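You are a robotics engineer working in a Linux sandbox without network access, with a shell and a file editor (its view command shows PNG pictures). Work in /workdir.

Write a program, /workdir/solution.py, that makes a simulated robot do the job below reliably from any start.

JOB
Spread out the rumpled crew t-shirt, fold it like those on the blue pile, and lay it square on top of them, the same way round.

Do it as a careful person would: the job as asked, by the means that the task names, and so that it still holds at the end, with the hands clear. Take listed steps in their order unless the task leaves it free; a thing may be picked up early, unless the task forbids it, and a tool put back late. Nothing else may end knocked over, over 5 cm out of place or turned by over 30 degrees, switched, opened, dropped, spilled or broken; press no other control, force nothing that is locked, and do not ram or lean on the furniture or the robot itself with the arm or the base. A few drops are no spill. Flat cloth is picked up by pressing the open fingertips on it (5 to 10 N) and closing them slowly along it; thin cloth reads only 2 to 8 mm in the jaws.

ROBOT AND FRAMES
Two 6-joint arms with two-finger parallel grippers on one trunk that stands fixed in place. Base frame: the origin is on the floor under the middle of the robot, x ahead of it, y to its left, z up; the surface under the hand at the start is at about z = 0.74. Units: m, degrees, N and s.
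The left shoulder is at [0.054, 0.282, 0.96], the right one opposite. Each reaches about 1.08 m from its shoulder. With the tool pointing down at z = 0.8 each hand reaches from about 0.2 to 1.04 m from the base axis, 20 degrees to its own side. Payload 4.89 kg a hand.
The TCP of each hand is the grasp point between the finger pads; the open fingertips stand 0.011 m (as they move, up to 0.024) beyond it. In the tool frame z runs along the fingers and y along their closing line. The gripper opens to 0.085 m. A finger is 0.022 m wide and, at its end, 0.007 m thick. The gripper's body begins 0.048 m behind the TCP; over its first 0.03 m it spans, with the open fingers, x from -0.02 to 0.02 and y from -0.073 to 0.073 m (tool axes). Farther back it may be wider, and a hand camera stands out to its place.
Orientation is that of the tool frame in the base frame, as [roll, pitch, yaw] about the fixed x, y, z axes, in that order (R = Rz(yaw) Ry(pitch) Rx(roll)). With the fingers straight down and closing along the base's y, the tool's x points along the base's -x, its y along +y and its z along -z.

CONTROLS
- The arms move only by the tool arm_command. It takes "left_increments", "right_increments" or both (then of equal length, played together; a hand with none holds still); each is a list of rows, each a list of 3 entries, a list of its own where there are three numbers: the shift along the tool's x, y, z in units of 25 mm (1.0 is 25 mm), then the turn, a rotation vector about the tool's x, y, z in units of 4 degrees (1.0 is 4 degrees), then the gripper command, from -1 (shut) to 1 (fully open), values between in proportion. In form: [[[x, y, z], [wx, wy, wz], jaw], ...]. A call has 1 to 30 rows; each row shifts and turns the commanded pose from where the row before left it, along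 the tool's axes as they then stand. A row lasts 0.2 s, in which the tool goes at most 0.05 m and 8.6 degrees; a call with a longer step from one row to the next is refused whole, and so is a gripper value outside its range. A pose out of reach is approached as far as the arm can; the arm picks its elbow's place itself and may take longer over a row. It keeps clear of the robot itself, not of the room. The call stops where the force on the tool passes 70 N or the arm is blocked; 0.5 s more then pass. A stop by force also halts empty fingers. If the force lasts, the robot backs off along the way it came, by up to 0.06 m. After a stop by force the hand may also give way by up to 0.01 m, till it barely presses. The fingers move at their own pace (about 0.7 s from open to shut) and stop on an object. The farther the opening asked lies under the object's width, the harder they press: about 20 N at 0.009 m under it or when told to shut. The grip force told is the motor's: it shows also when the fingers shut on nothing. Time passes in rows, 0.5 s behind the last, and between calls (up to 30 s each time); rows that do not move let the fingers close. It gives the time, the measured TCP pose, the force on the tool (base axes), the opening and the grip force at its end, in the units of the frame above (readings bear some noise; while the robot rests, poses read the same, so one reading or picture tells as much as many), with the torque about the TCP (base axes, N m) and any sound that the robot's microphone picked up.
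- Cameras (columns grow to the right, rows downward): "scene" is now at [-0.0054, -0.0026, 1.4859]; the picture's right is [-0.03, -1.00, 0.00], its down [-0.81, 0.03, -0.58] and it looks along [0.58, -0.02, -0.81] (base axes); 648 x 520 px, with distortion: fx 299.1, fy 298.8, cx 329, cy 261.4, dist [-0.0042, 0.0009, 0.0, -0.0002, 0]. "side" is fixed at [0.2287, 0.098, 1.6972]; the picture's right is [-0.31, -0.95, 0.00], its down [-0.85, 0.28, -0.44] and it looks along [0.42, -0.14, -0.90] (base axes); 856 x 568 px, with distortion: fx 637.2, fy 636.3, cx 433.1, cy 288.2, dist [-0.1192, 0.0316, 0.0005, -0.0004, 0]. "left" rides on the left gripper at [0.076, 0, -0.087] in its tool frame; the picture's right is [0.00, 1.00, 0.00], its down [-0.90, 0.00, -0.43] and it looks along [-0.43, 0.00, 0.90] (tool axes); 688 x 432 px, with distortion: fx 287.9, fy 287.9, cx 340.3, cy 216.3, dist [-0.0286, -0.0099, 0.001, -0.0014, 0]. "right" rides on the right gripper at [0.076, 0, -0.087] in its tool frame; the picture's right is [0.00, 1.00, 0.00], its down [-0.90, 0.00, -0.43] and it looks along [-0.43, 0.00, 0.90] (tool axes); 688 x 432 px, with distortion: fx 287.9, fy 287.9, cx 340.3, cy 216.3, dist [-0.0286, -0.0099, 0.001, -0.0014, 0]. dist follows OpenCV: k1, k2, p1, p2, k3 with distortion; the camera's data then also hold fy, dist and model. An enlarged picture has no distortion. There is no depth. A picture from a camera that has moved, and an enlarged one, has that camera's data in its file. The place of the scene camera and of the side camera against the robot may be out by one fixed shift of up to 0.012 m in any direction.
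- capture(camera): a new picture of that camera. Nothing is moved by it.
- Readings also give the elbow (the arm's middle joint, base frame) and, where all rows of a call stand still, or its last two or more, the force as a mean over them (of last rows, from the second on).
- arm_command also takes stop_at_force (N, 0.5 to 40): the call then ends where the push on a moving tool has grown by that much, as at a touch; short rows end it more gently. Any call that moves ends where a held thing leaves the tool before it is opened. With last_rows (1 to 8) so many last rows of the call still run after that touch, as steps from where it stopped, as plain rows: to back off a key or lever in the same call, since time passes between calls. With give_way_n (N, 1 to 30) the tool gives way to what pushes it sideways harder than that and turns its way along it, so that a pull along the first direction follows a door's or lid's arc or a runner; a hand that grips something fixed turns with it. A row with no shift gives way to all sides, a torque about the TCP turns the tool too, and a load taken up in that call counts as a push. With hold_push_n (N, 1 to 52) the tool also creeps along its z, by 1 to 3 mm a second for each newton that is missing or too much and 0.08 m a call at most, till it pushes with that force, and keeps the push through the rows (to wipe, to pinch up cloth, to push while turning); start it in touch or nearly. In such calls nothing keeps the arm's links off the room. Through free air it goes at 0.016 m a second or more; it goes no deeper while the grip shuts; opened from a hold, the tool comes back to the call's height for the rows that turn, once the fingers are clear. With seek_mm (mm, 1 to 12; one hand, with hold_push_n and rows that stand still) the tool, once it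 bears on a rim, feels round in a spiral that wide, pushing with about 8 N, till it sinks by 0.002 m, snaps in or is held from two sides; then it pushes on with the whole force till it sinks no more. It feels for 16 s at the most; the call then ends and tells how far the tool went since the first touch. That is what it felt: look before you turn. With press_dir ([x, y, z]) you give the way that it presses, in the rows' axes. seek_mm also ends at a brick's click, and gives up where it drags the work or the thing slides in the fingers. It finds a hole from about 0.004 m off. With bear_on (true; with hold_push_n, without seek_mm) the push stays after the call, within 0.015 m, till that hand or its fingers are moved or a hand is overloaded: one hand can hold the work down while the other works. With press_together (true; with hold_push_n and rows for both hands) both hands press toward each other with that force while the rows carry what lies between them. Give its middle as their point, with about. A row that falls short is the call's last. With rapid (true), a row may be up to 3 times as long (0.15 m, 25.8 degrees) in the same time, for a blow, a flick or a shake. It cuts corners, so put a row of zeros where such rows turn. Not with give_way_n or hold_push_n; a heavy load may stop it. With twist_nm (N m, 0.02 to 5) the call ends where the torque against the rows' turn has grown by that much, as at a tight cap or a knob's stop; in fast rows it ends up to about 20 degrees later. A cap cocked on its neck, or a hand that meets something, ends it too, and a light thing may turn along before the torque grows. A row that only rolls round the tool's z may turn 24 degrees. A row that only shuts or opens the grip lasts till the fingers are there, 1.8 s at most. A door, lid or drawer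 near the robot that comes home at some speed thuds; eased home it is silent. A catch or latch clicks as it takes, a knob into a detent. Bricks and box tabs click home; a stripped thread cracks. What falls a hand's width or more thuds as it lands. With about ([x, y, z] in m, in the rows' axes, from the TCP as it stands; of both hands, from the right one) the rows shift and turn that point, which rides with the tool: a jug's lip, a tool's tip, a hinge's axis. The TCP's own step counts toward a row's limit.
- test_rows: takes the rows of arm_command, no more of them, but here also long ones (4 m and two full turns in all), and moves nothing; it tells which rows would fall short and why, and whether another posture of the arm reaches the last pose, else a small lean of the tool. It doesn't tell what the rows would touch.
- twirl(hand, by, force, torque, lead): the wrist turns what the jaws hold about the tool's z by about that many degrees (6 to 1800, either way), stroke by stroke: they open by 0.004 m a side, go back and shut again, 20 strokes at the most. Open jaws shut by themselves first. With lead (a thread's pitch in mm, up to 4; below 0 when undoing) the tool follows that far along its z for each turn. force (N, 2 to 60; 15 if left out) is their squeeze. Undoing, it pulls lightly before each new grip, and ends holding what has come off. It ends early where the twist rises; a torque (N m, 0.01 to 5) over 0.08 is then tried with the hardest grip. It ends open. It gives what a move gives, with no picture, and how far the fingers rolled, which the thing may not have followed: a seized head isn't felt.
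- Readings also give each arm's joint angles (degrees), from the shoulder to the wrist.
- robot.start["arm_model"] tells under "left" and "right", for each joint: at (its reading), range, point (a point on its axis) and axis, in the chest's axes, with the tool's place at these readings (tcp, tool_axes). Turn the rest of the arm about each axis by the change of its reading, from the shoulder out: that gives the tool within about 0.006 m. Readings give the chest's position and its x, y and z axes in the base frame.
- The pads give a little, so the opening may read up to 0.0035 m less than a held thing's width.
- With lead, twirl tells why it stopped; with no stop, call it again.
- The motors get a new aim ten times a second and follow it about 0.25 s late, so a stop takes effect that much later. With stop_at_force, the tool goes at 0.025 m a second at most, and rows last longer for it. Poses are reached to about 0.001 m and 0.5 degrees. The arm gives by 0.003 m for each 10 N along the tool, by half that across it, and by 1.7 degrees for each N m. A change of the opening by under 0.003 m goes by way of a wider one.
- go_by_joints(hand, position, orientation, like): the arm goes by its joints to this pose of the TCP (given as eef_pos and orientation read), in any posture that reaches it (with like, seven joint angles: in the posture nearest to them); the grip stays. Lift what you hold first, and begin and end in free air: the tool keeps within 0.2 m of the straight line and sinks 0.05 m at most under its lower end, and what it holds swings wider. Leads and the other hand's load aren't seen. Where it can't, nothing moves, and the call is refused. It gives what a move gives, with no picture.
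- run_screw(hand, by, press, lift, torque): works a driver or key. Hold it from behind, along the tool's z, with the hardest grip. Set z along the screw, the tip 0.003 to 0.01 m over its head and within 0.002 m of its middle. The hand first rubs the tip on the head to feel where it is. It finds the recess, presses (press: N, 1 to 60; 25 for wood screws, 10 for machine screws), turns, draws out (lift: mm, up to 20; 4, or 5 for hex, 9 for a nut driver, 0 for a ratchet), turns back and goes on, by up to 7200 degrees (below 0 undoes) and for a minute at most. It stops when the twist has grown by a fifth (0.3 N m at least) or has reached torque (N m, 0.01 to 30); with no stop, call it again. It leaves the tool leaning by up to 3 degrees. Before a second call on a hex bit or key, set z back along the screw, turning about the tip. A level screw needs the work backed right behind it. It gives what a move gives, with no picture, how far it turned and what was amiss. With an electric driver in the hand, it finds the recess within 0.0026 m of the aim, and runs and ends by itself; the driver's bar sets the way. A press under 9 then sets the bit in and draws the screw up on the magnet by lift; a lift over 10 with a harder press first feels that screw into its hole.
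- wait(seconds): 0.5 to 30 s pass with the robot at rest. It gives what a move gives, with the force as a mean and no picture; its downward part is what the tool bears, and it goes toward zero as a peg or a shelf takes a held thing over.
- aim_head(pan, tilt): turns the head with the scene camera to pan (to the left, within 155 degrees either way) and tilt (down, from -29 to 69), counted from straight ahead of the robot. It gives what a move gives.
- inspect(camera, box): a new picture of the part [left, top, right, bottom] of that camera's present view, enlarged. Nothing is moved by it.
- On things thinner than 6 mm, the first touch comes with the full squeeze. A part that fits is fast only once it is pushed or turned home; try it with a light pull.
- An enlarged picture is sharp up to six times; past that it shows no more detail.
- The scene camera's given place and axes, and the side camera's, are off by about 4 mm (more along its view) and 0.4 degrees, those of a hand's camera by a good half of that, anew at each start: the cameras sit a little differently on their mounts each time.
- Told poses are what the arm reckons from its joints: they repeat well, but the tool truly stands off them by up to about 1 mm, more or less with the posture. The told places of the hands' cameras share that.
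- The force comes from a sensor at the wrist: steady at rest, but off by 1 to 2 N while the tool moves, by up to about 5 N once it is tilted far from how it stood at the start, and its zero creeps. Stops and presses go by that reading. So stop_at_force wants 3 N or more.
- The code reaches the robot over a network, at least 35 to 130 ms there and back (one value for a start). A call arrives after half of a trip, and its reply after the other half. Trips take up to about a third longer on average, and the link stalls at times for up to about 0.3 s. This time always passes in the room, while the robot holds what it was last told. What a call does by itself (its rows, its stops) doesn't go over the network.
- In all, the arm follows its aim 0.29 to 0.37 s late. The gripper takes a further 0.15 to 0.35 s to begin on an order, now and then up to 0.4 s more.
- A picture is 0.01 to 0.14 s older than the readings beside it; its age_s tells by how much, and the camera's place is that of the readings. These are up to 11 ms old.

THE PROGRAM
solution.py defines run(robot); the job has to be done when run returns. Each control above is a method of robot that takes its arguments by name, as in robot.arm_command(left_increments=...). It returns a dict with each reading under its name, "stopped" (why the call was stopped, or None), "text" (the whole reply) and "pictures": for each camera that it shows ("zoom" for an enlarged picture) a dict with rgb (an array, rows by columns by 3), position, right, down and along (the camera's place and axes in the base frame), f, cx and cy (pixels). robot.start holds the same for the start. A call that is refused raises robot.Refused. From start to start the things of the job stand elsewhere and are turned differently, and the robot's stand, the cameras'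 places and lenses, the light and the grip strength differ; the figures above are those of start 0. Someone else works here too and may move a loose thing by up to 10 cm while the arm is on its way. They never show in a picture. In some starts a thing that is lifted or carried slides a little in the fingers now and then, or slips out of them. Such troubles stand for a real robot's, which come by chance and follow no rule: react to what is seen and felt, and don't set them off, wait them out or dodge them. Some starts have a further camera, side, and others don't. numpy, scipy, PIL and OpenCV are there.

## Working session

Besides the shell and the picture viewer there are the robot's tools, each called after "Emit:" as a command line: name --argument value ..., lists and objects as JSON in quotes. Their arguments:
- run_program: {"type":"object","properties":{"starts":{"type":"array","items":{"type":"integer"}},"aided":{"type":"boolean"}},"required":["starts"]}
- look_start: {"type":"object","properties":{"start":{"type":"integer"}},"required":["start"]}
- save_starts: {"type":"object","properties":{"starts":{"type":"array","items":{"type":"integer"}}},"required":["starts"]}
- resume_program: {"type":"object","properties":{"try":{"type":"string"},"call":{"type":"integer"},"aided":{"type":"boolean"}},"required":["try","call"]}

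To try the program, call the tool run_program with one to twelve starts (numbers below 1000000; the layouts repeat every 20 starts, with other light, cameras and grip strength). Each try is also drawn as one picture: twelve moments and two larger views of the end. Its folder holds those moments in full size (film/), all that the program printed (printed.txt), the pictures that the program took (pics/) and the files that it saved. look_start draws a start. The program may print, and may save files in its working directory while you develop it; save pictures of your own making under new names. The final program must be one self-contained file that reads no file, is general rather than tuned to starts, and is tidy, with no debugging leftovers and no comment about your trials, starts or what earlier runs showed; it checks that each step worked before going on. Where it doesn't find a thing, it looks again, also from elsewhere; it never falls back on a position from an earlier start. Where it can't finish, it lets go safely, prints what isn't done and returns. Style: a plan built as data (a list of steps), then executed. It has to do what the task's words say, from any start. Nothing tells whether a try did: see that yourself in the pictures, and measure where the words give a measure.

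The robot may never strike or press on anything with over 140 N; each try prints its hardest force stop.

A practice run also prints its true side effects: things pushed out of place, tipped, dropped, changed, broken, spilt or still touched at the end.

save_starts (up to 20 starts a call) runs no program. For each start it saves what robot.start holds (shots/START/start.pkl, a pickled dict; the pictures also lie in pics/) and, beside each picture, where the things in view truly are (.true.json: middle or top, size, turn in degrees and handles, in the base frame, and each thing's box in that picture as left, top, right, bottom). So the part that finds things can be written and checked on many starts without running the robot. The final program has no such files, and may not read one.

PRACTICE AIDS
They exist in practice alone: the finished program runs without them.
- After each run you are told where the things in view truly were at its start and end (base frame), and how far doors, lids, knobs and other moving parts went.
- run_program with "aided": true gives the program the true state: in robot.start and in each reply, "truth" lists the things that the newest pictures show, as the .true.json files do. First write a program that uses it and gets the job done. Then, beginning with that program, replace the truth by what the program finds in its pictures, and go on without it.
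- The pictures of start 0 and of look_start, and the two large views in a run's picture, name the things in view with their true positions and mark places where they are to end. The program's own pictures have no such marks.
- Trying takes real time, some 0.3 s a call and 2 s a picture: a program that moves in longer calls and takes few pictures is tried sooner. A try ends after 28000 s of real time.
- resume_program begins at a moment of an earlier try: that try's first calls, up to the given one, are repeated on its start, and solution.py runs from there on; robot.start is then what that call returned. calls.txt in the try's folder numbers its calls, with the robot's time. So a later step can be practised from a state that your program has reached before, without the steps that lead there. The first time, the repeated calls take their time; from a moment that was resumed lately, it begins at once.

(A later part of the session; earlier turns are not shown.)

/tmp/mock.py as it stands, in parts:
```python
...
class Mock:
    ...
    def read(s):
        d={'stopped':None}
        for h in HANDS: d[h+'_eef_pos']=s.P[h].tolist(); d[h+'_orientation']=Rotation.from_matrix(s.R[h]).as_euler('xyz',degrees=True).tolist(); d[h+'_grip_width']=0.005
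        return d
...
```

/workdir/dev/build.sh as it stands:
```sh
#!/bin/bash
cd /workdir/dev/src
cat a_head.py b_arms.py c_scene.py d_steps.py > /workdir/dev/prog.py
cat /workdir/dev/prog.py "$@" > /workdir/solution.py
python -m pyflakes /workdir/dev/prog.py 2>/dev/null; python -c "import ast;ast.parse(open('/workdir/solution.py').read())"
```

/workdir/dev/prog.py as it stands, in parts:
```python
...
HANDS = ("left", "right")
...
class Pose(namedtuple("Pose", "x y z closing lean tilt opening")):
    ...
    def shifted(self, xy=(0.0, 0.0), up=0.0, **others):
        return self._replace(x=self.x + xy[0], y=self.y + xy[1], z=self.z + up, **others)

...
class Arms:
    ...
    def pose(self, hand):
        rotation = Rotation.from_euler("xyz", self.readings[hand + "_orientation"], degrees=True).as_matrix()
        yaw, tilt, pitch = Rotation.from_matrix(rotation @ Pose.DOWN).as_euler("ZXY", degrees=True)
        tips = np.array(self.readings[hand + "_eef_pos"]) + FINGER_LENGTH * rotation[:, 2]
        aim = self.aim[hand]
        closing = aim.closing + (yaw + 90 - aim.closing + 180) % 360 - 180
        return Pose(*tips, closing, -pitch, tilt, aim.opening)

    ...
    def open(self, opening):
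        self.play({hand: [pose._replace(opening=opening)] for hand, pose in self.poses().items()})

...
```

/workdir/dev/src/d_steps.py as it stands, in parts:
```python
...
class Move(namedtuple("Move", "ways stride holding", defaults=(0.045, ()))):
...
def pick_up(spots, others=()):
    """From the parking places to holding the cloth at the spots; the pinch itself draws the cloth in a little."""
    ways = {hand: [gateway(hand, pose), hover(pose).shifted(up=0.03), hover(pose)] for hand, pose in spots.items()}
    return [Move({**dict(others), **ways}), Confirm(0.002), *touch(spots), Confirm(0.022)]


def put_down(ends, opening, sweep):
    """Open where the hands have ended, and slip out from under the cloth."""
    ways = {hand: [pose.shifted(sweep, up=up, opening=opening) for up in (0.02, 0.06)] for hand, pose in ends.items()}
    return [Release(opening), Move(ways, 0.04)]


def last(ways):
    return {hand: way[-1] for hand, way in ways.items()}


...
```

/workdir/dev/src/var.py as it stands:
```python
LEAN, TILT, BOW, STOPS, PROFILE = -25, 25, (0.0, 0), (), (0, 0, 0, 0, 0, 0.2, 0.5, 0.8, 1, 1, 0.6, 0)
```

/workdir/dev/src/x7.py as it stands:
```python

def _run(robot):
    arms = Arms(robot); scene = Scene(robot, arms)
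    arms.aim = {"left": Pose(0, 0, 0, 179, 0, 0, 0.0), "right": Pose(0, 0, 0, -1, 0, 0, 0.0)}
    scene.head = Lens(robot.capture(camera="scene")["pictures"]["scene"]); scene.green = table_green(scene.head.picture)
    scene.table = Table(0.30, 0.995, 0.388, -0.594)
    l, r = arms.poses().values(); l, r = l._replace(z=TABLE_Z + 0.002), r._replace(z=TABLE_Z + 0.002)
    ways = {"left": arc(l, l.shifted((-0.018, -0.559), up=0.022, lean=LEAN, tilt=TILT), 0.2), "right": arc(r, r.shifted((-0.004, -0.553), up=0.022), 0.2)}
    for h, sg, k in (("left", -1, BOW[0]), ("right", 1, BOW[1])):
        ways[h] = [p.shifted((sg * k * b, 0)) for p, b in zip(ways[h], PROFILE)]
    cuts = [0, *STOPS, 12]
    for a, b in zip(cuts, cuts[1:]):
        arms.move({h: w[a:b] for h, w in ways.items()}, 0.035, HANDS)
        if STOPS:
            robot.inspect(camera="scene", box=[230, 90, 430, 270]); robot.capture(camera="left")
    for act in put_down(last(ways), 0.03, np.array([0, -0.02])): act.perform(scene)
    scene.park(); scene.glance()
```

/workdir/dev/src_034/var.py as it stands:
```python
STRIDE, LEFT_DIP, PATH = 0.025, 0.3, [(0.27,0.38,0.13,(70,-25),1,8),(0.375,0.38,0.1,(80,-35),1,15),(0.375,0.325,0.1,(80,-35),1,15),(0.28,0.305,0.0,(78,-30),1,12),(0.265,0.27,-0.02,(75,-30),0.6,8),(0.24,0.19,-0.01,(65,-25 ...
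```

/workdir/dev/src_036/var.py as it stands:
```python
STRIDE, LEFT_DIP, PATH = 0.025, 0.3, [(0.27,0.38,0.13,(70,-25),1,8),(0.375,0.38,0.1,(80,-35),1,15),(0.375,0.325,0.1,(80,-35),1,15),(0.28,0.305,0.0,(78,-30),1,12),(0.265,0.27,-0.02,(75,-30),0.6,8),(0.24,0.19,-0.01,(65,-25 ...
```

```bash
cd /workdir/dev; wc -l src/*.py; cat src/d_steps.py
```

```text
  276 src/a_head.py
  187 src/b_arms.py
  112 src/c_scene.py
    6 src/centres.py
  465 src/d_steps.py
    5 src/v1.py
    1 src/var.py
   33 src/x1.py
   23 src/x2.py
   28 src/x3.py
   20 src/x4.py
   13 src/x5.py
   14 src/x6.py
   17 src/x7.py
   63 src/z_debug.py
 1263 total


# ---------------------------------------------------------------- actions

class Move(namedtuple("Move", "ways stride holding", defaults=(0.045, ()))):
    def perform(self, scene):
        scene.arms.move(self.ways, self.stride, self.holding)


class Foresee(Move):
    """A move of the next stage, which has to be in reach too."""

    def perform(self, scene):
        pass


class Pinch(namedtuple("Pinch", "hands")):
    def perform(self, scene):
        scene.arms.pinch(self.hands)


class Release(namedtuple("Release", "opening")):
    def perform(self, scene):
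        scene.arms.open(self.opening)


class Confirm(namedtuple("Confirm", "margin")):
    def perform(self, scene):
        if not scene.is_unchanged(self.margin):
            raise Trouble("the shirt does not lie where it was seen")


def drawn_back(pose, distance):
    back = -distance * pose.rotation[:, 2]
    return pose.shifted(back, up=back[2])


def hover(pose):
    return drawn_back(pose, 0.04).shifted(up=0.035)


def touch(spots, holding=()):
    """From hovering over the spots to holding the cloth there."""
    ways = {hand: [drawn_back(pose, 0.004).shifted(up=0.007)] for hand, pose in spots.items()}
    return [Move(ways, 0.035, holding), Pinch(tuple(spots))]


def pick_up(spots, others=()):
    """From the parking places to holding the cloth at the spots; the pinch itself draws the cloth in a little."""
    ways = {hand: [gateway(hand, pose), hover(pose).shifted(up=0.03), hover(pose)] for hand, pose in spots.items()}
    return [Move({**dict(others), **ways}), Confirm(0.002), *touch(spots), Confirm(0.022)]


def put_down(ends, opening, sweep):
    """Open where the hands have ended, and slip out from under the cloth."""
    ways = {hand: [pose.shifted(sweep, up=up, opening=opening) for up in (0.02, 0.06)] for hand, pose in ends.items()}
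    return [Release(opening), Move(ways, 0.04)]


def last(ways):
    return {hand: way[-1] for hand, way in ways.items()}


def by_hand(pairs):
    """Ways from pairs of poses for the left and the right hand."""
    return dict(zip(HANDS, map(list, zip(*pairs))))


def arc(start, end, height, count=12):
    """The way of a flap that is turned over."""
    times = np.arange(1, count + 1) / count
    shares = (times + 0.5 - 0.5 * np.cos(np.pi * times)) / 2
    return [start.toward(end, share).shifted(up=height * np.sin(np.pi * time)) for time, share in zip(times, shares)]


def forward_tilt(pose, angle):
    """A hand that closes along x, tilted to point away from the robot and high enough for that."""
    return pose._replace(tilt=angle * np.sign(unit(pose.closing)[0]), z=pose.z + 0.001 * max(0, angle - 30))


# ---------------------------------------------------------------- spreading

HEM_SPAN = 0.41              # between the hands, for the hem to be straight but not stretched
HEM_BAND = 0.027             # the band curls, so it is gripped this far in


def hem_corners(shirt):
    """The two corners that lie away from the robot, and the heading in which they do."""
    heading = 0.0
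    for _ in range(3):
        left, right = extreme(shirt, heading + 45), extreme(shirt, heading - 45)
        heading = heading_of(left - right) - 90
    return left, right, heading


def shows_hem(scene):
    scene.find_shirt()
    left, right, _ = hem_corners(scene.shirt)
    large = area(scene.mask) > 1.2 * scene.pile.length * scene.pile.width
    return large and 0.6 < np.linalg.norm(left - right) / HEM_SPAN < 1.2


def grip_hem(scene):
    left, right, heading = hem_corners(scene.shirt)
    back, across = -HEM_BAND * unit(heading), 0.02 * unit(heading + 90)
    for turn, lean in ((0, 0), (15, 15), (25, 30), (45, 30), (70, 30)):
        yield pick_up({"left": Pose.over(left + back - across, 0, heading + turn, lean, opening=0.045),
                       "right": Pose.over(right + back + across, 0, heading + 180 - turn, lean, opening=0.045)})


def lay_flat(scene):
    """Let the shirt hang in front of the table, and draw it on over the edge, which smooths it."""
    table = scene.table
    middle = (scene.pile.left + table.left + 0.05) / 2

    def both(depth, height, tilt=0):
        return [forward_tilt(Pose.over((table.front + depth, middle + side * HEM_SPAN / 2), height, closing), tilt)
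                for side, closing in ((1, 0), (-1, 180))]

    lifted = [pose.shifted(up=0.06) for pose in scene.arms.poses().values()]
    off = min(-0.03, 0.44 - table.front)
    hanging = by_hand([lifted, both(0.30, 0.34), both(min(0.12, 0.46 - table.front), 0.66), both(off, 0.66),
                       both(off, 0.34), both(0.06, 0.11)])
    for tilt, lack in ((30, 0), (30, 0.02), (30, 0.04), (45, 0.04), (45, 0.055), (55, 0.055), (60, 0.075)):
        depth = table.back - table.front - 0.05 - lack
        drawing = by_hand([both(0.2, 0.04), both(depth - 0.1, 0.03, tilt), both(depth, 0.02, tilt)])
        yield [Move(hanging, 0.045, HANDS), Move(drawing, 0.04, HANDS), *put_down(last(drawing), 0.03, (0.005, 0))]


Body = namedtuple("Body", "middle width length")


def measure_body(shirt):
    """The middle line of the spread shirt, from the straight sides between its sleeves and its hem."""
    heading = 0.0
    for _ in range(2):
        left, right = edge(shirt, heading + 90, (0.12, 0.5)), edge(shirt, heading - 90, (0.5, 0.88))
        heading = heading_of(left.normal - right.normal) - 90
    middle = Line((left.point + right.point) / 2, unit(heading + 90))
    return Body(middle, middle.offset(left.point) - middle.offset(right.point), np.ptp(shirt @ unit(heading)))


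def is_spread(scene):
    scene.find_shirt()
    body = measure_body(scene.shirt)
    filled = area(scene.mask) > 0.96 * body.width * body.length
    return filled and body.width > HEM_SPAN and body.length > 1.5 * scene.pile.length


# ---------------------------------------------------------------- folding the sides

# The strip is made narrower toward its hem, so that the hem half stays hidden under the collar half.
TAPER_FAR = 0.014            # of the first crease, from the shoulder to the hem
TAPER_NEAR = 0.026           # of the second crease
SHOULDER_EXTRA = 0.022       # the width that the second fold uses up in its bend


def first_crease(scene):
    """Its ends at the shoulder and the hem, half the pile's width left of the shirt's middle, and its heading."""
    crease = measure_body(scene.shirt).middle.moved(scene.pile.width / 2)
    heading = crease.heading - 90
    near, far = (line.foot(extreme(scene.shirt[abs(line.offset(scene.shirt)) < 0.006], way))
                 for line, way in ((crease, heading + 180), (crease.moved(-TAPER_FAR), heading)))
    near = near + max(0.015, scene.table.front + 0.014 - near[0]) * unit(heading)
    return near, far - 0.036 * unit(heading), heading


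def grip_shoulder(scene):
    """The right hand takes the shoulder aside; where the hem is too far off, it first pulls the shirt nearer."""
    near, far, heading = first_crease(scene)
    scene.span = np.linalg.norm(far - near) + 0.014
    shoulder = Pose.over(near, 0, heading + 90, opening=0.04)
    holding = shoulder._replace(opening=0.0)
    for pull in (0.0, 0.03, 0.05, 0.07, 0.09, 0.12):
        drawn = -pull * unit(heading)
        hem = Pose.over(far + drawn, 0, heading + 90, 28, opening=0.04)
        waiting = PARKED["left"].toward(hem, 0.6)._replace(y=PARKED["left"].y, z=TABLE_Z + 0.16, opening=hem.opening)
        aside = [holding.shifted(up=0.02), holding.shifted(drawn, up=0.02), holding.shifted(drawn + (0.01, 0), up=0.05),
                 holding.shifted((0.06 - pull, -0.15), up=0.08, closing=105)]
        yield [*pick_up({"right": shoulder}, {"left": [gateway("left", hem), waiting]}),
               Move({"right": aside}, 0.03, ("right",)), Foresee({"left": [hover(hem), hem]})]


def grip_crease_at_hem(scene):
    """The end of the crease has moved as the hem's left corner has."""
    _, far, heading = first_crease(scene)
    view, corner = scene.glance(), extreme(scene.shirt, heading + 45)
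    cloth = view.GRID[morph(view.cloth, cv2.MORPH_OPEN, 0.004)]
    cloth = cloth[np.linalg.norm(cloth - corner, axis=1) < 0.2]
    if not len(cloth):
        raise Trouble("the hem's corner is not to be seen")
    for lean in (28, 35, 45):
        hem = Pose.over(far + extreme(cloth, heading + 45) - corner, 0, heading + 90, lean, opening=0.04)
        yield [Move({"left": [hover(hem)]}, 0.045, ("right",)), *touch({"left": hem}, ("right",))]


def turn_over(scene):
    """Hung by the crease, the side falls behind the shirt; that is then laid across the table, face down."""
    table, held = scene.table, scene.arms.poses()
    half = scene.span / 2
    middle = scene.pile.left + 0.065 + half
    crease = min(table.front + 0.52, 0.96) - table.front

    def both(depth, height, yaw=0, tilt=0):
        centre, arm = np.array([table.front + depth, middle]), half * unit(90 + yaw)
        return [forward_tilt(Pose.over(centre + arm, height, 180 + yaw, held["left"].lean * yaw / -110), tilt),
                forward_tilt(Pose.over(centre - arm, height, 180 + yaw), tilt)]

    lifted = [held["left"].shifted((-0.01, 0), up=0.06), held["right"]]
    nearer = max(0.0, table.front - 0.38)
    turning = by_hand([lifted, both(0.32 - nearer, 0.16, -62), both(0.25 - nearer, 0.26, -40),
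                       both(0.18 - nearer, 0.36, -20), both(0.12 - nearer, 0.48), both(-0.01, 0.48)])
    for tilt in (0, 15, 30, 45):
        laying = by_hand([both(-0.01, 0.39), both(0.10, 0.36), both(crease - 0.08, 0.05, 0, tilt),
                          both(crease - 0.01, 0.02, 0, tilt)])
        yield [Move(turning, 0.04, HANDS), Move(laying, 0.03, HANDS), *put_down(last(laying), 0.025, (0.02, 0))]


Strip = namedtuple("Strip", "far near hem collar heading")


def measure_strip(scene):
    """The shirt as it lies across the table, its hem to the left and a crease at the far side."""
    far = edge(scene.view.raised(scene.shirt, 0.013), 0, (0.15, 0.9))
    far = edge(scene.view.raised(scene.shirt, 0.013), far.heading, (0.15, 0.9)).moved(CELL / 2)
    heading = far.heading - np.degrees(TAPER_FAR / scene.span)
    near = edge(scene.shirt, heading + 180, (0.08, 0.5))
    hem = edge(scene.shirt, heading + 90, (0.15, 0.7))
    collar = extreme(scene.view.raised(scene.shirt, 0.015), heading - 90)
    return Strip(far, near, hem, collar, heading)


def has_first_side_folded(scene):
    scene.find_shirt()
    strip = measure_strip(scene)
    parallel = abs((strip.near.heading - strip.heading) % 360 - 180) < 6
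    straight = -strip.hem.offset(strip.collar) > 1.7 * scene.pile.length
    return parallel and straight and 0.05 < -strip.far.offset(strip.near.point) - scene.pile.width < 0.14


def fold_second_side(scene):
    """The near side goes over by its hem corner and its sleeve, as far as makes the pile's width."""
    strip = measure_strip(scene)
    away, heading = unit(strip.heading), strip.heading
    corner = strip.near.moved(-0.01).meet(strip.hem.moved(-0.025))
    upper = scene.shirt[strip.hem.offset(scene.shirt) < -0.35]
    outer = upper[upper @ away < (upper @ away).min() + 0.006].mean(0)
    sleeve = outer + max(0.008, scene.table.front + 0.024 - outer[0]) * away
    mirror = strip.far.moved(-scene.pile.width - SHOULDER_EXTRA)
    spots = {hand: Pose.over(spot, 0, heading + 180, opening=0.04) for hand, spot in zip(HANDS, (corner, sleeve))}
    ways = {}
    for hand, spot in spots.items():
        share = 1 + strip.hem.offset(spot.xy) / -strip.hem.offset(strip.collar)
        way = -2 * mirror.moved(share * (TAPER_FAR + TAPER_NEAR)).offset(spot.xy)
        start = spot.shifted(up=0.002, opening=0.0)
        ways[hand] = arc(start, start.shifted(way * away, up=0.014), 0.37 * way)
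    yield [*pick_up(spots), Move(ways, 0.035, HANDS), *put_down(last(ways), 0.022, 0.025 * away)]


def has_both_sides_folded(scene):
    scene.find_shirt()
    width = np.ptp(scene.view.raised(scene.shirt, 0.01) @ unit(measure_strip(scene).heading))
    return abs(width - scene.pile.width - SHOULDER_EXTRA / 2) < 0.035 and squareness(scene.mask) > 0.85


# ---------------------------------------------------------------- halving and stacking

HALF_EXTRA = 0.014           # the length that the spine uses up in its bend
INSET = 0.057                # from the packet's sides to the grips on its spine
ROLL = 15                    # of the hands toward each other while the packet hangs


def fold_hem_up(scene):
    """The hem goes over toward the shoulders, as far as makes the pile's length."""
    strip = measure_strip(scene)
    heading, down = strip.heading, unit(strip.heading + 90)
    grips = strip.hem.moved(-0.023)
    far, near = strip.far.moved(-0.004).meet(grips), strip.near.moved(-0.007).meet(grips)
    mirror = Line(strip.collar, down).moved(scene.pile.length + HALF_EXTRA)
    for turn, slant, lean, tilt in ((0, -35, -25, 0), (0, -35, -35, 0), (-15, -35, -35, -15), (-25, -35, -45, -25),
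                                    (-25, -45, -45, -25), (-30, -55, -55, -30)):
        spots = {"left": Pose.over(far, 0, heading + 180, opening=0.05),
                 "right": Pose.over(near, 0, heading + turn, slant, opening=0.05)}
        starts = {hand: spot.shifted(up=0.002, opening=0.0) for hand, spot in spots.items()}
        ends = {"left": starts["left"].shifted(-0.007 * strip.far.normal, lean=lean, tilt=tilt),
                "right": starts["right"].shifted(0.007 * strip.far.normal, closing=heading)}
        ways = {hand: arc(starts[hand], end.shifted(-2 * mirror.offset(end.xy) * down, up=0.022), 0.2)
                for hand, end in ends.items()}
        yield [*pick_up(spots), Move(ways, 0.035, HANDS), *put_down(last(ways), 0.03, -0.02 * down)]


Packet = namedtuple("Packet", "spine near far collar_tips")


def measure_packet(scene):
    """The folded shirt on the table; it bulges at its spine, which lies to the left."""
    spine = edge(scene.view.raised(scene.shirt, 0.02), 90, (0.15, 0.85))
    low = scene.view.raised(scene.shirt, 0.004)
    near = edge(low, spine.heading + 90, (0.1, 0.6))
    far = edge(scene.view.raised(scene.shirt, 0.035), spine.heading - 90, (0.4, 0.9))
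    return Packet(spine, near, far, np.array([extreme(low, near.heading + turn) for turn in (78, 102)]))


def is_halved(scene):
    """The packet gains some length when it is hung up and laid down again."""
    scene.find_shirt()
    packet = measure_packet(scene)
    lack = scene.pile.length + packet.spine.offset(packet.collar_tips).min()
    return -0.015 < lack < 0.06 and squareness(scene.mask) > 0.8


def grip_spine(scene):
    """The grips are square to the collar, and far enough in to hold the folded sides shut as well."""
    packet = measure_packet(scene)
    line = packet.spine.moved(-0.013)
    middle = (packet.near.meet(line) + packet.far.meet(line)) / 2
    heading = line.heading + np.clip(heading_of(middle - packet.collar_tips.mean(0)) - line.heading, -4, 4)
    arm = (scene.pile.width / 2 - INSET) * unit(heading + 90)
    for left, right in ((33, -33), (40, -33), (45, -45), (55, -55)):
        yield pick_up({"left": Pose.over(middle + arm, 0, heading, left, -20, 0.06),
                       "right": Pose.over(middle - arm, 0, heading + 180, right, 0, 0.06)})


def holding_spine(scene, place, height, yaw, tilts, roll=1.0):
    """Both hands; rolled toward each other, they keep the hanging sides from swinging open."""
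    arm = scene.span / 2 * unit(180 + yaw)
    return [Pose.over(place + arm, height, 90 + yaw, scene.leans[0] + roll * ROLL, tilts[0]),
            Pose.over(place - arm, height, 270 + yaw, scene.leans[1] + roll * ROLL, tilts[1])]


def lift_packet(scene):
    """Hung by its spine, the packet is turned so that its hem half faces the robot."""
    left, right = scene.arms.poses().values()
    start, yaw = (left.xy + right.xy) / 2, left.closing - 90
    scene.span, scene.leans = np.linalg.norm(left.xy - right.xy), (left.lean, right.lean)
    x = min(scene.pile.centre[0] + 0.08, 0.70)
    lifting = [holding_spine(scene, start + (0, -0.04), 0.10, yaw, (-18, 0), 0.5),
               holding_spine(scene, start + (-0.02, -0.14), 0.26, yaw, (-12, 0)),
               holding_spine(scene, np.array([x, start[1] - 0.2]), 0.40, -15, (-5, 0)),
               holding_spine(scene, np.array([x, scene.pile.centre[1] + 0.17]), 0.42, -50, (15, -10))]
    yield [Move(by_hand(lifting), 0.03, HANDS)]


# The way of the spine over the pile. Columns: depth from the pile's near end, shift to the left, height over
# the pile, the left hand's tilt less its greatest, the right hand's tilt, and the share of ROLL.
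STRAIGHT_WAY = np.array([(0.270, 0.040, 0.380, -10, -25, 1.0),
                         (0.370, 0.000, 0.365, 0, -30, 1.0),
                         (0.370, 0.000, 0.325, 0, -30, 1.0),
                         (0.355, 0.000, 0.305, -2, -30, 1.0),
                         (0.342, 0.000, 0.270, -5, -30, 1.0),
                         (0.280, 0.000, 0.215, -12, -25, 1.0)])
# Where the pile's far end is out of the left arm's reach, the collar lands further left and is swept into place.
ROUNDABOUT_WAY = np.array([(0.270, 0.140, 0.380, -10, -25, 1.0),
                           (0.385, 0.100, 0.365, 0, -30, 1.0),
                           (0.385, 0.100, 0.325, 0, -30, 1.0),
                           (0.290, 0.000, 0.305, -2, -30, 1.0),
                           (0.265, -0.025, 0.270, -5, -30, 0.4),
                           (0.240, -0.015, 0.190, -12, -25, 0.4)])
# Both ways end so; here the left hand's tilt is given in full.
LAST_STRETCH = np.array([(0.085, 0.000, 0.045, 30, -10, 0.0),
                         (0.033, 0.000, 0.030, 20, 3, 0.0)])


def lay_on_pile(scene):
    """The collar touches down at the far end of the pile, and the spine is drawn to its near end."""
    pile = scene.pile = follow_pile(scene.glance(), scene.pile)
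    along, yaw = unit(pile.heading), pile.heading - 90

    def both(depth, sideways, height, left_tilt, right_tilt, roll):
        place = pile.centre + (depth - pile.length / 2) * along + (0, 0.002 + sideways)
        return holding_spine(scene, place, pile.height + height, yaw, (left_tilt, right_tilt), roll)

    for tilt, detour in ((45, 0), (55, 0), (65, 0), (80, 0), (80, 0.25), (80, 0.5), (80, 0.75), (80, 1), (80, 1.25)):
        way = STRAIGHT_WAY + detour * (ROUNDABOUT_WAY - STRAIGHT_WAY) + (0, 0, 0, tilt, 0, 0)
        ways = by_hand([both(*row) for row in (*way, *LAST_STRETCH)])
        ends = last(ways)
        leave = {"left": [ends["left"].shifted(-0.02 * along, up=up, opening=0.035) for up in (0.02, 0.1)],
                 "right": [ends["right"].shifted(-0.015 * along, up=up, tilt=10, opening=0.035) for up in (0.02, 0.1)]}
        yield [Move(ways, 0.025, HANDS), Release(0.035), Move(leave, 0.04)]


def overhang(view, pile):
    """How far the cloth that has come onto the pile reaches beyond its edges; None if none has."""
    cloth = np.any(patches(morph(view.cloth, cv2.MORPH_OPEN, 0.004), 0.01), axis=0)
    fresh = view.GRID[cloth & ~morph(pile.mask, cv2.MORPH_DILATE, 0.006)]
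    if len(fresh) * CELL ** 2 < 0.001:
        return None
    points = view.raised(fresh, pile.height + 0.015) - pile.centre
    return max(abs(points @ unit(pile.heading)).max() - pile.length / 2,
               abs(points @ unit(pile.heading + 90)).max() - pile.width / 2)


def is_stacked(scene):
    scene.park()
    beyond = overhang(scene.glance(), scene.pile)
    return beyond is not None and beyond < 0.03


# ---------------------------------------------------------------- the plan

Step = namedtuple("Step", "name is_ready stages is_done")

PLAN = [
    Step("spread the shirt out", shows_hem, (grip_hem, lay_flat), is_spread),
    Step("fold the first side", is_spread, (grip_shoulder, grip_crease_at_hem, turn_over), has_first_side_folded),
    Step("fold the second side", has_first_side_folded, (fold_second_side,), has_both_sides_folded),
    Step("fold the hem up", has_both_sides_folded, (fold_hem_up,), is_halved),
    Step("lay the shirt square on the pile", is_halved, (grip_spine, lift_packet, lay_on_pile), is_stacked),
]
SPARE_TRIES = 6
MISHAPS = (Trouble, ValueError)      # the latter comes from an outline that cannot be measured


def carry_out(stage, scene):
    """A stage offers lists of actions, the gentlest first; the first that the arms can reach is done."""
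    for actions in stage(scene):
        if scene.arms.can([action.ways for action in actions if isinstance(action, Move)]):
            for action in actions:
                action.perform(scene)
            return
    raise Trouble("the shirt is out of the arms' reach")


def attempt(step, scene):
    """Do a step, and see whether it worked; after any trouble the shirt is put back and let go."""
    try:
        for stage in step.stages:
            carry_out(stage, scene)
    except (*MISHAPS, scene.robot.Refused) as trouble:
        print(f"{step.name}: {trouble}")
        scene.arms.set_down()
    return step.is_done(scene)


def withdraw(scene):
    """Let go of the shirt and take the hands clear."""
    try:
        scene.arms.set_down()
        scene.park()
    except (Trouble, scene.robot.Refused) as trouble:
        print(f"The hands could not be taken clear: {trouble}.")


def run(robot):
    scene = Scene(robot, Arms(robot))
    to_do, failures = PLAN, 0
    try:
        scene.survey()
        if not to_do[0].is_ready(scene):
            raise Trouble("the shirt's hem is not to be seen")
        while to_do:
            if attempt(to_do[0], scene):
                to_do = to_do[1:]
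                continue
            failures += 1
            if failures > SPARE_TRIES:
                raise Trouble("too many tries have failed")
            if not to_do[0].is_ready(scene):
                if not PLAN[0].is_ready(scene):
                    raise Trouble("the shirt does not lie as it should, and its hem is not to be seen")
                to_do = PLAN
        print("The shirt is folded and lies on the pile.")
    except (*MISHAPS, robot.Refused) as trouble:
        withdraw(scene)
        print(f"Stopped: {trouble}. Not done: {'; '.join(step.name for step in to_do)}.")
```

```bash
cd /workdir/dev; ./build.sh; md5sum ../solution.py; cat /tmp/b8.py; python /tmp/b8.py 40 41; cat src/b_arms.py
```

```text
865a3fefb2ad47804fe9eb60f8f0b557  ../solution.py
import sys; sys.path.insert(0,'/workdir/dev')
from looks import *
ims=[]
for r in sys.argv[1:]:
    dd=sorted(glob.glob(f'/workdir/runs/{int(r):03d}_start*'))[0]; d=pickle.load(open(dd+'/look01.pkl','rb'))
    ims.append(label(topimg(d,0.0011,0.765,(0.50,0.88,-0.26,0.14),1.9),r))
sheet(ims,3)


# ---------------------------------------------------------------- moving

class Pose(namedtuple("Pose", "x y z closing lean tilt opening")):
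    """A hand, by the middle of its fingertips.

    The fingers close along the heading `closing`. They lean toward closing - 90, which keeps both
    tips level (the hand camera is then underneath; with a negative lean it is on top), and they
    tilt toward closing.
    """
    DOWN = np.diag([-1.0, 1.0, -1.0])

    @classmethod
    def over(cls, xy, height, closing, lean=0.0, tilt=0.0, opening=0.0):
        return cls(xy[0], xy[1], TABLE_Z + height, closing, lean, tilt, opening)

    @property
    def xy(self):
        return np.array(self[:2])

    @property
    def rotation(self):
        angles = [self.closing - 90, self.tilt, -self.lean]
        return Rotation.from_euler("ZXY", angles, degrees=True).as_matrix() @ self.DOWN

    @property
    def tcp(self):
        return np.array(self[:3]) - FINGER_LENGTH * self.rotation[:, 2]

    def shifted(self, xy=(0.0, 0.0), up=0.0, **others):
        return self._replace(x=self.x + xy[0], y=self.y + xy[1], z=self.z + up, **others)

    def toward(self, other, share):
        return Pose(*(np.array(self) + share * (np.array(other) - np.array(self))))


def angle_between(a, b):
    return np.degrees(Rotation.from_matrix(a.rotation.T @ b.rotation).magnitude())


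def gap(a, b):
    """The distance between two poses, with their turn taken as the way of a point 0.1 m from the TCP."""
    return np.linalg.norm(a.tcp - b.tcp) + 0.1 * np.radians(angle_between(a, b))


def divide(start, ways, stride, turn):
    """Cut the ways of both hands into equally many pieces, none longer than stride and turn."""
    pieces = {hand: [] for hand in ways}
    now = dict(start)
    for index in range(max(map(len, ways.values()))):
        goal = {hand: way[min(index, len(way) - 1)] for hand, way in ways.items()}
        count = 1
        for hand in ways:
            samples = [now[hand].toward(goal[hand], share) for share in np.linspace(0, 1, 5)]
            for a, b in zip(samples, samples[1:]):
                count = max(count, 4 * np.linalg.norm(b.tcp - a.tcp) / stride, 4 * angle_between(a, b) / turn)
        count = int(np.ceil(count))
        for hand in ways:
            pieces[hand] += [now[hand].toward(goal[hand], (k + 1) / count) for k in range(count)]
        now.update(goal)
    return pieces


def rows(start, poses):
    """The increments that take a hand through the poses."""
    result = []
    for a, b in zip([start] + poses, poses):
        shift = a.rotation.T @ (b.tcp - a.tcp) / 0.025
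        twist = Rotation.from_matrix(a.rotation.T @ b.rotation).as_rotvec(degrees=True) / 4
        result.append([shift.tolist(), twist.tolist(), float(np.clip(2 * b.opening / FULL_OPENING - 1, -1, 1))])
    return result


class Arms:
    """Both arms; a way is a list of poses for each hand that moves."""

    def __init__(self, robot):
        self.robot = robot
        self.readings = robot.start
        self.aim = {hand: Pose(0, 0, 0, 90, 0, 0, self.readings[hand + "_grip_width"]) for hand in HANDS}
        self.trail = []          # the poses that both hands have passed since they took up the cloth

    def pose(self, hand):
        rotation = Rotation.from_euler("xyz", self.readings[hand + "_orientation"], degrees=True).as_matrix()
        yaw, tilt, pitch = Rotation.from_matrix(rotation @ Pose.DOWN).as_euler("ZXY", degrees=True)
        tips = np.array(self.readings[hand + "_eef_pos"]) + FINGER_LENGTH * rotation[:, 2]
        aim = self.aim[hand]
        closing = aim.closing + (yaw + 90 - aim.closing + 180) % 360 - 180
        return Pose(*tips, closing, -pitch, tilt, aim.opening)

    def poses(self):
        return {hand: self.pose(hand) for hand in HANDS}

    def holds(self, hand):
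        return self.aim[hand].opening == 0 and self.readings[hand + "_grip_width"] > 0.001

    def can(self, stages):
        """Whether the arms can go through all these ways, one after the other."""
        start = self.poses()
        now, whole = dict(start), {hand: [] for hand in HANDS}
        for ways in stages:
            pieces = divide(now, {hand: ways.get(hand, [now[hand]]) for hand in HANDS}, 1.0, 120)
            for hand in HANDS:
                whole[hand] += pieces[hand]
                now[hand] = pieces[hand][-1]
        kept = np.unique(np.linspace(0, len(whole["left"]) - 1, 30).round().astype(int))
        try:
            reply = self.robot.test_rows(**{hand + "_increments": rows(start[hand], [whole[hand][k] for k in kept])
                                            for hand in HANDS})
        except self.robot.Refused:
            return False
        return "every row is in reach" in reply["text"]

    def command(self, pieces, **options):
        """One call; gives how many of its rows were done, and the reason why it ended early, if it did."""
        start, carrying = self.poses(), any(map(self.holds, HANDS))
        increments = {hand + "_increments": rows(start[hand], poses) for hand, poses in pieces.items()}
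        try:
            self.readings = self.robot.arm_command(**increments, **options)
            short = [value for name, value in self.readings.items() if "out of reach" in name]
            stopped = self.readings["stopped"] or (short and f"out of reach at {short[0]}")
        except self.robot.Refused as refusal:
            self.readings, stopped = self.robot.wait(seconds=0.5), refusal
        passed = [{**start, **dict(zip(pieces, poses))} for poses in zip(*pieces.values())]
        if stopped:
            now = self.poses()
            gaps = [sum(gap(poses[hand], now[hand]) for hand in pieces) for poses in passed]
            passed = passed[:np.argmin(gaps) + 1]
        self.aim = passed[-1]
        self.trail = self.trail + [start] + passed if carrying else []
        return len(passed), stopped

    def play(self, pieces, **options):
        """Where the controller breaks a call off, the rest of it is done from where the hands then are."""
        for _ in range(4):
            done, stopped = self.command(pieces, **options)
            if not isinstance(stopped, self.robot.Refused):
                return stopped
            pieces = divide(self.poses(), {hand: poses[done - 1:] for hand, poses in pieces.items()}, 0.049, 8.4)
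        raise Trouble(f"the arms do not obey: {stopped}")

    def move(self, ways, stride=0.045, holding=()):
        pieces = divide(self.poses(), ways, stride, 7.8)
        count = len(next(iter(pieces.values())))
        for part in np.array_split(np.arange(count), np.ceil(count / ROWS_A_CALL)):
            stopped = self.play({hand: [poses[k] for k in part] for hand, poses in pieces.items()})
            for hand in holding:
                if not self.holds(hand):
                    raise Trouble(f"the cloth slipped out of the {hand} hand")
            if stopped:
                raise Trouble(f"the arms stopped: {stopped}")

    def pinch(self, hands):
        """Press the open fingertips on what lies under them, and shut them along it."""
        steep = all(abs(self.pose(hand).lean) <= 36 for hand in hands)
        for group in [hands] if steep else [[hand] for hand in hands]:
            options = {"hold_push_n": 6}
            if not steep:
                options["press_dir"] = (-self.pose(group[0]).rotation[2]).tolist()
            self.play({hand: [self.pose(hand)] * 5 for hand in group}, **options)
            self.play({hand: [self.pose(hand)._replace(opening=0.0)] * 2 for hand in group}, **options)
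        for hand in hands:
            if not self.holds(hand):
                raise Trouble(f"the {hand} hand did not catch the cloth")

    def open(self, opening):
        self.play({hand: [pose._replace(opening=opening)] for hand, pose in self.poses().items()})

    def set_down(self):
        """Carry what the hands still hold back to where it was taken up, and let it go there."""
        back = {hand: [poses[hand].shifted(up=0.01, opening=self.aim[hand].opening) for poses in self.trail[::-1]]
                for hand in HANDS}
        try:
            if self.trail and any(map(self.holds, HANDS)):
                self.move(back, 0.05)
        except Trouble as trouble:
            print("while setting the shirt down,", trouble)
        self.open(0.035)

    def feel_down(self, hand):
        """Lower the hand slowly until it touches; gives the height of its tips above the table."""
        for _ in range(3):
            start = self.pose(hand)
            if self.play({hand: [start.shifted(up=-0.0025 * (k + 1)) for k in range(ROWS_A_CALL)]}, stop_at_force=4):
                return self.pose(hand).z - TABLE_Z
        raise Trouble("nothing was felt under the hand")
```

View /workdir/v/a.png

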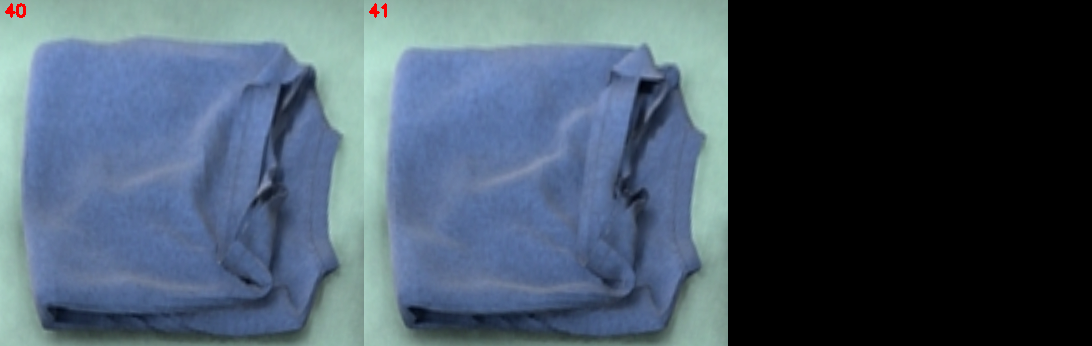

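```bash
cd /workdir/dev; echo 'LEAN, TILT, BOW, STOPS, PROFILE = -25, 0, (0.042, 0), (), (0, 0, 0, 0, 0, 0.2, 0.5, 0.8, 1, 1, 0.7, 0.2)' > src/var.py; cat src/z_debug.py | head -70; ./build.sh z_debug.py var.py x7.py
```

```text
# ================================================================ debug tail
import pickle, time, traceback
np.set_printoptions(precision=3, suppress=True, linewidth=200)
_t0 = time.time()
def LOG(*a):
    with open("log.txt", "a") as f:
        print(*a, file=f)

class Spy:
    def __init__(s, robot):
        s.r = robot; s.start = robot.start; s.Refused = robot.Refused; s.n = 0; s.last = robot.start; s.truth = None
    def __getattr__(s, name):
        f = getattr(s.r, name)
        def call(**kw):
            s.n += 1
            try:
                st = f(**kw)
            except s.Refused as e:
                LOG(s.n, name, "REFUSED", e); raise
            if st.get("truth"): s.truth = st["truth"]
            if name == "test_rows":
                if "every row is in reach" not in st["text"]: LOG(s.n, "   test:", st["text"][:330].replace("\n", " "))
            elif name in ("arm_command", "wait"):
                s.last = st
                n = len(kw.get("left_increments") or kw.get("right_increments") or [])
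                extra = [f"{k}={v}" for k, v in st.items() if "out of reach" in k or "sound" in k or "heard" in k]
                LOG(s.n, f"[{st['clock']:.1f}|{time.time()-_t0:.0f}] n={n}", *[f"{h[0].upper()} {np.array(st[h+'_eef_pos'])} F={np.round(st[h+'_contact_force'],1)} w={st[h+'_grip_width']*1000:.1f}" for h in HANDS], st["stopped"] or "", *extra)
            return st
        return call

_looks = [0]
def glance(self):
    pic = self.table_picture(); view = TopView(Lens(pic, self.correction), self.green); _looks[0] += 1
    pickle.dump(dict(pic=pic, green=self.green, k=self.correction, truth=self.robot.truth, table=self.table and tuple(self.table), pile=self.pile and tuple(self.pile), n=self.robot.n,
                     span=self.span, poses={h: tuple(p) for h, p in self.arms.poses().items()}), open(f"look{_looks[0]:02d}.pkl", "wb"))
    LOG(self.robot.n, "glance", _looks[0])
    return view
Scene.glance = glance
_carry = carry_out
def carry_out(stage, scene):
    LOG("==", stage.__name__, "from call", scene.robot.n)
    return _carry(stage, scene)
_stacked = is_stacked
def is_stacked(scene):
    ok = _stacked(scene); c = scene.pile.centre
    try:
        scene.arms.move({"right": [Pose.over(c + (0, -0.11), 0.26, 180, -25)]})
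        pic = scene.robot.capture(camera="right")["pictures"]["right"]
        pickle.dump(dict(pic=pic, truth=scene.robot.truth, pile=tuple(scene.pile)), open("final.pkl", "wb"))
        scene.park()
    except Trouble as e: LOG("final look", e)
    return ok
PLAN[-1] = PLAN[-1]._replace(is_done=is_stacked)
_run = run
def VARIANT(robot): pass
def run(robot):
    try:
        VARIANT(robot)
        _run(Spy(robot))
    except Exception as e:
        LOG(traceback.format_exc()); print("EXC", repr(e)[:200])
```

Emit:
resume_program --try "036_start219" --call 77 --aided true

```text
start 219: the program ran to its end; ended at 146 s after 7 calls; force stops 0; side effects: none; picture: runs/043_start219/film.png
truly, at the start (base frame, m): blue t-shirt middle [0.555, 0.013, 0.754], its own corners (two of the hem, then the upper outer ends) [[0.803, -0.174, 0.745], [0.773, 0.223, 0.741], [0.423, 0.27, 0.746], [0.429, -0.192, 0.745]], the middle of its top edge [0.436, 0.029, 0.776], 44% lying open; folded blue t-shirt middle [0.532, -0.419, 0.769], turned -89.0 degrees; folded blue t-shirt middle [0.549, -0.414, 0.749], turned -91.0 degrees
truly, at the end (base frame, m): blue t-shirt middle [0.685, -0.045, 0.752], its own corners (two of the hem, then the upper outer ends) [[0.679, -0.173, 0.751], [0.744, -0.165, 0.757], [0.635, -0.101, 0.745], [0.735, -0.103, 0.756]], the middle of its top edge [0.689, -0.229, 0.742], 28% lying open; folded blue t-shirt middle [0.532, -0.419, 0.769], turned -89.0 degrees; folded blue t-shirt middle [0.549, -0.414, 0.749], turned -91.0 degrees; white wiping cloth middle [0.555, 0.529, 0.758], its own corners [[0.594, 0.447, 0.741], [0.517, 0.468, 0.742], [0.507, 0.527, 0.741], [0.59, 0.66, 0.742]], 30% lying open
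```

```bash
cd /workdir/dev; python /tmp/b8.py 40 41 43
```

```text
(no output)
```

View /workdir/v/a.png

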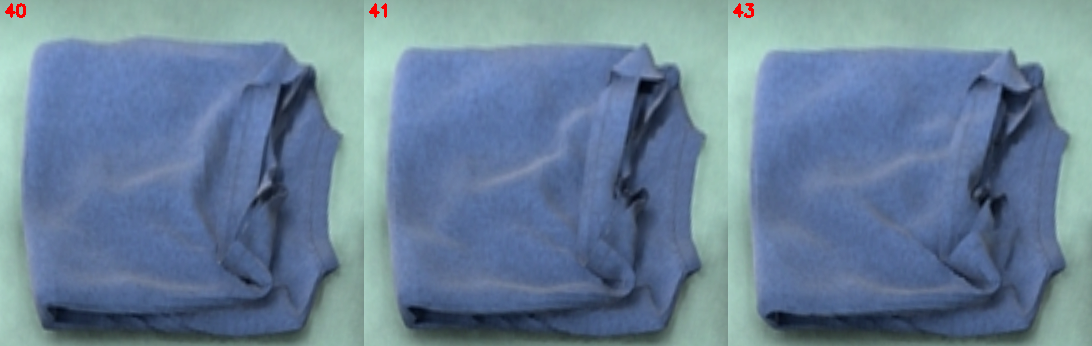

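```bash
cd /workdir/dev; python - <<'E'
p='src/d_steps.py'; s=open(p).read()
s=s.replace('''ROLL = 15                    # of the hands toward each other while the packet hangs
''','''ROLL = 15                    # of the hands toward each other while the packet hangs
# The far hand swings in over the strip on its way down, which keeps the side flap under it from rolling out.
SWING = 0.042 * np.array([0, 0, 0, 0, 0, 0.2, 0.5, 0.8, 1, 1, 0.7, 0.2])
''')
s=s.replace('''                for hand, end in ends.items()}
        yield [*pick_up(spots), Move(ways, 0.035, HANDS), *put_down(last(ways), 0.03, -0.02 * down)]
''','''                for hand, end in ends.items()}
        ways["left"] = [pose.shifted(-swing * strip.far.normal) for pose, swing in zip(ways["left"], SWING)]
        yield [*pick_up(spots), Move(ways, 0.035, HANDS), *put_down(last(ways), 0.03, -0.02 * down)]
''')
open(p,'w').write(s)
E
./build.sh; diff src_036/d_steps.py src/d_steps.py; ls ../runs | grep -E "start(10|30|50|70|90|110|130|150|170|190|210|230)$"; for r in 017_start10 019_start30; do echo == $r; tail -8 ../runs/$r/log.txt | cut -c1-330; done; echo == 230; cut -c1-200 ../runs/036_start230/calls.txt | sed -n 1,40p
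```

```text
270a271,272
> # The far hand swings in over the strip on its way down, which keeps the side flap under it from rolling out.
> SWING = 0.042 * np.array([0, 0, 0, 0, 0, 0.2, 0.5, 0.8, 1, 1, 0.7, 0.2])
288a291
>         ways["left"] = [pose.shifted(-swing * strip.far.normal) for pose, swing in zip(ways["left"], SWING)]
015_start10
016_start10
017_start10
019_start30
028_start110
034_start210
035_start110
035_start210
035_start30
036_start230
037_start230
038_start230
== 017_start10
38 [64.4|519] n=6 L [0.919 0.194 0.832] F=[ 0.8 -0.1 -0.8] w=40.3 R [0.425 0.074 0.84 ] F=[ 0.2  0.5 -0.3] w=4.0 
39 [65.6|529] n=2 L [0.936 0.194 0.771] F=[ 0.2 -0.4 -0.3] w=40.3 R [0.425 0.074 0.84 ] F=[ 0.4  0.5 -0.2] w=4.0 
40 [67.3|588] n=5 L [0.94  0.193 0.768] F=[-1.1 -0.1  5.4] w=40.3 R [0.424 0.074 0.84 ] F=[ 0.3  0.4 -0.2] w=4.0 
41 [70.2|652] n=2 L [0.94  0.193 0.769] F=[-0.2 -1.6  6.5] w=3.6 R [0.424 0.074 0.84 ] F=[ 0.5 -0.1 -0.6] w=4.0 
== turn_over from call 41
43 [76.4|754] n=27 L [0.292 0.387 1.241] F=[ 0.6 -1.4 -0.5] w=3.6 R [ 0.29  -0.211  1.242] F=[ 0.8  0.8 -0.4] w=4.0 
44 [82.4|870] n=26 L [0.809 0.388 0.777] F=[-0.7 -0.4  1.6] w=3.6 R [ 0.81  -0.211  0.777] F=[-0.2  0.3 -0.3] w=4.0 
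45 [83.0|914] n=1 L [0.862 0.395 0.849] F=[-7423.3  -982.5 15494.8] w=0.0 R [ 0.81  -0.211  0.777] F=[ 7.8 19.8 -3.5] w=0.0 stopped in row 1: the simulation cannot go on; the commanded pose is now the measured one
== 019_start30
66 [119.0|1123] n=2 L [0.814 0.405 0.774] F=[ 0.1 -0.2  0.6] w=50.0 R [0.597 0.408 0.768] F=[ 0.4  0.9 -0.4] w=50.3 
67 [120.7|1146] n=5 L [0.814 0.405 0.766] F=[0.1 0.  1. ] w=50.0 R [0.597 0.412 0.766] F=[ 0.6 -0.4  5.3] w=50.8 
68 [122.6|1176] n=2 L [0.813 0.405 0.767] F=[-2.1  0.5  6. ] w=3.2 R [0.598 0.411 0.768] F=[2.6 0.6 8.2] w=3.2 
69 glance 13
70 [127.0|1263] n=24 L [0.788 0.028 0.943] F=[ 0.5  2.9 -0.1] w=3.2 R [0.579 0.019 0.942] F=[ 0.5  0.7 -1.3] w=3.2 stopped in row 19 (right hand): the force on the tool passed its limit at 70 N (the readings are from after the stop); the commanded pose is now the measured one
71 [129.8|1412] n=17 L [0.805 0.264 0.954] F=[-1.  -0.2 -0.5] w=3.2 R [0.591 0.259 0.948] F=[ 0.5  0.8 -0.6] w=3.2 stopped in row 12 (right hand): the force on the tool passed its limit at 70 N (the readings are from after the stop); the commanded pose is now the measured one
72 [131.3|1481] n=1 L [0.805 0.263 0.955] F=[-0.6 -0.1 -0.1] w=35.2 R [0.592 0.259 0.949] F=[ 0.3  1.5 -0.7] w=35.2 
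73 [132.4|1528] n=16 L [0.793 0.273 0.955] F=[-0.3 -0.5 -0.4] w=35.2 R [0.593 0.223 0.949] F=[ 0.9  0.6 -1.4] w=0.0 stopped in row 4 (right hand): the force on the tool passed its limit at 70 N (the readings are from after the stop); the commanded pose is now the measured one
== 230
1 1.5 s arm_command
2 2.6 s aim_head
3 2.7 s capture
4 2.9 s inspect
5 5.1 s arm_command
6 5.1 s inspect
7 5.2 s inspect
8 7.5 s arm_command
9 7.6 s inspect
10 7.6 s inspect
11 10.4 s arm_command
12 14.1 s arm_command
13 17.7 s arm_command
14 20.0 s arm_command
15 20.0 s inspect
16 20.2 s inspect
17 20.3 s test_rows
18 24.0 s arm_command
19 24.1 s inspect
20 25.3 s arm_command
21 27.0 s arm_command
22 32.9 s arm_command
23 33.0 s inspect
24 33.2 s test_rows
25 37.4 s arm_command
26 38.5 s arm_command
27 39.4 s arm_command
28 46.0 s arm_command
29 48.3 s arm_command
30 50.6 s arm_command
31 50.6 s inspect
32 50.8 s inspect
33 50.9 s inspect
34 56.6 s arm_command
```

```bash
cd /workdir/dev; (time timeout 500 python reach2.py 0,0 0.05,-0.05 0.1,0 0.2,0) 2>&1 | tail -50 | cut -c1-200
```

```text
real	8m20.032s
user	8m8.696s
sys	0m0.519s
```

```bash
cd /workdir/dev; ./build.sh; md5sum ../solution.py; rm -rf src_044; cp -r src src_044; grep -nE "pickle|open\(|LOG|truth" ../solution.py
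```

```text
65978d814e7558173f061164a6bf3c05  ../solution.py
443:    def open(self, opening):
455:        self.open(0.035)
599:        scene.arms.open(self.opening)
```

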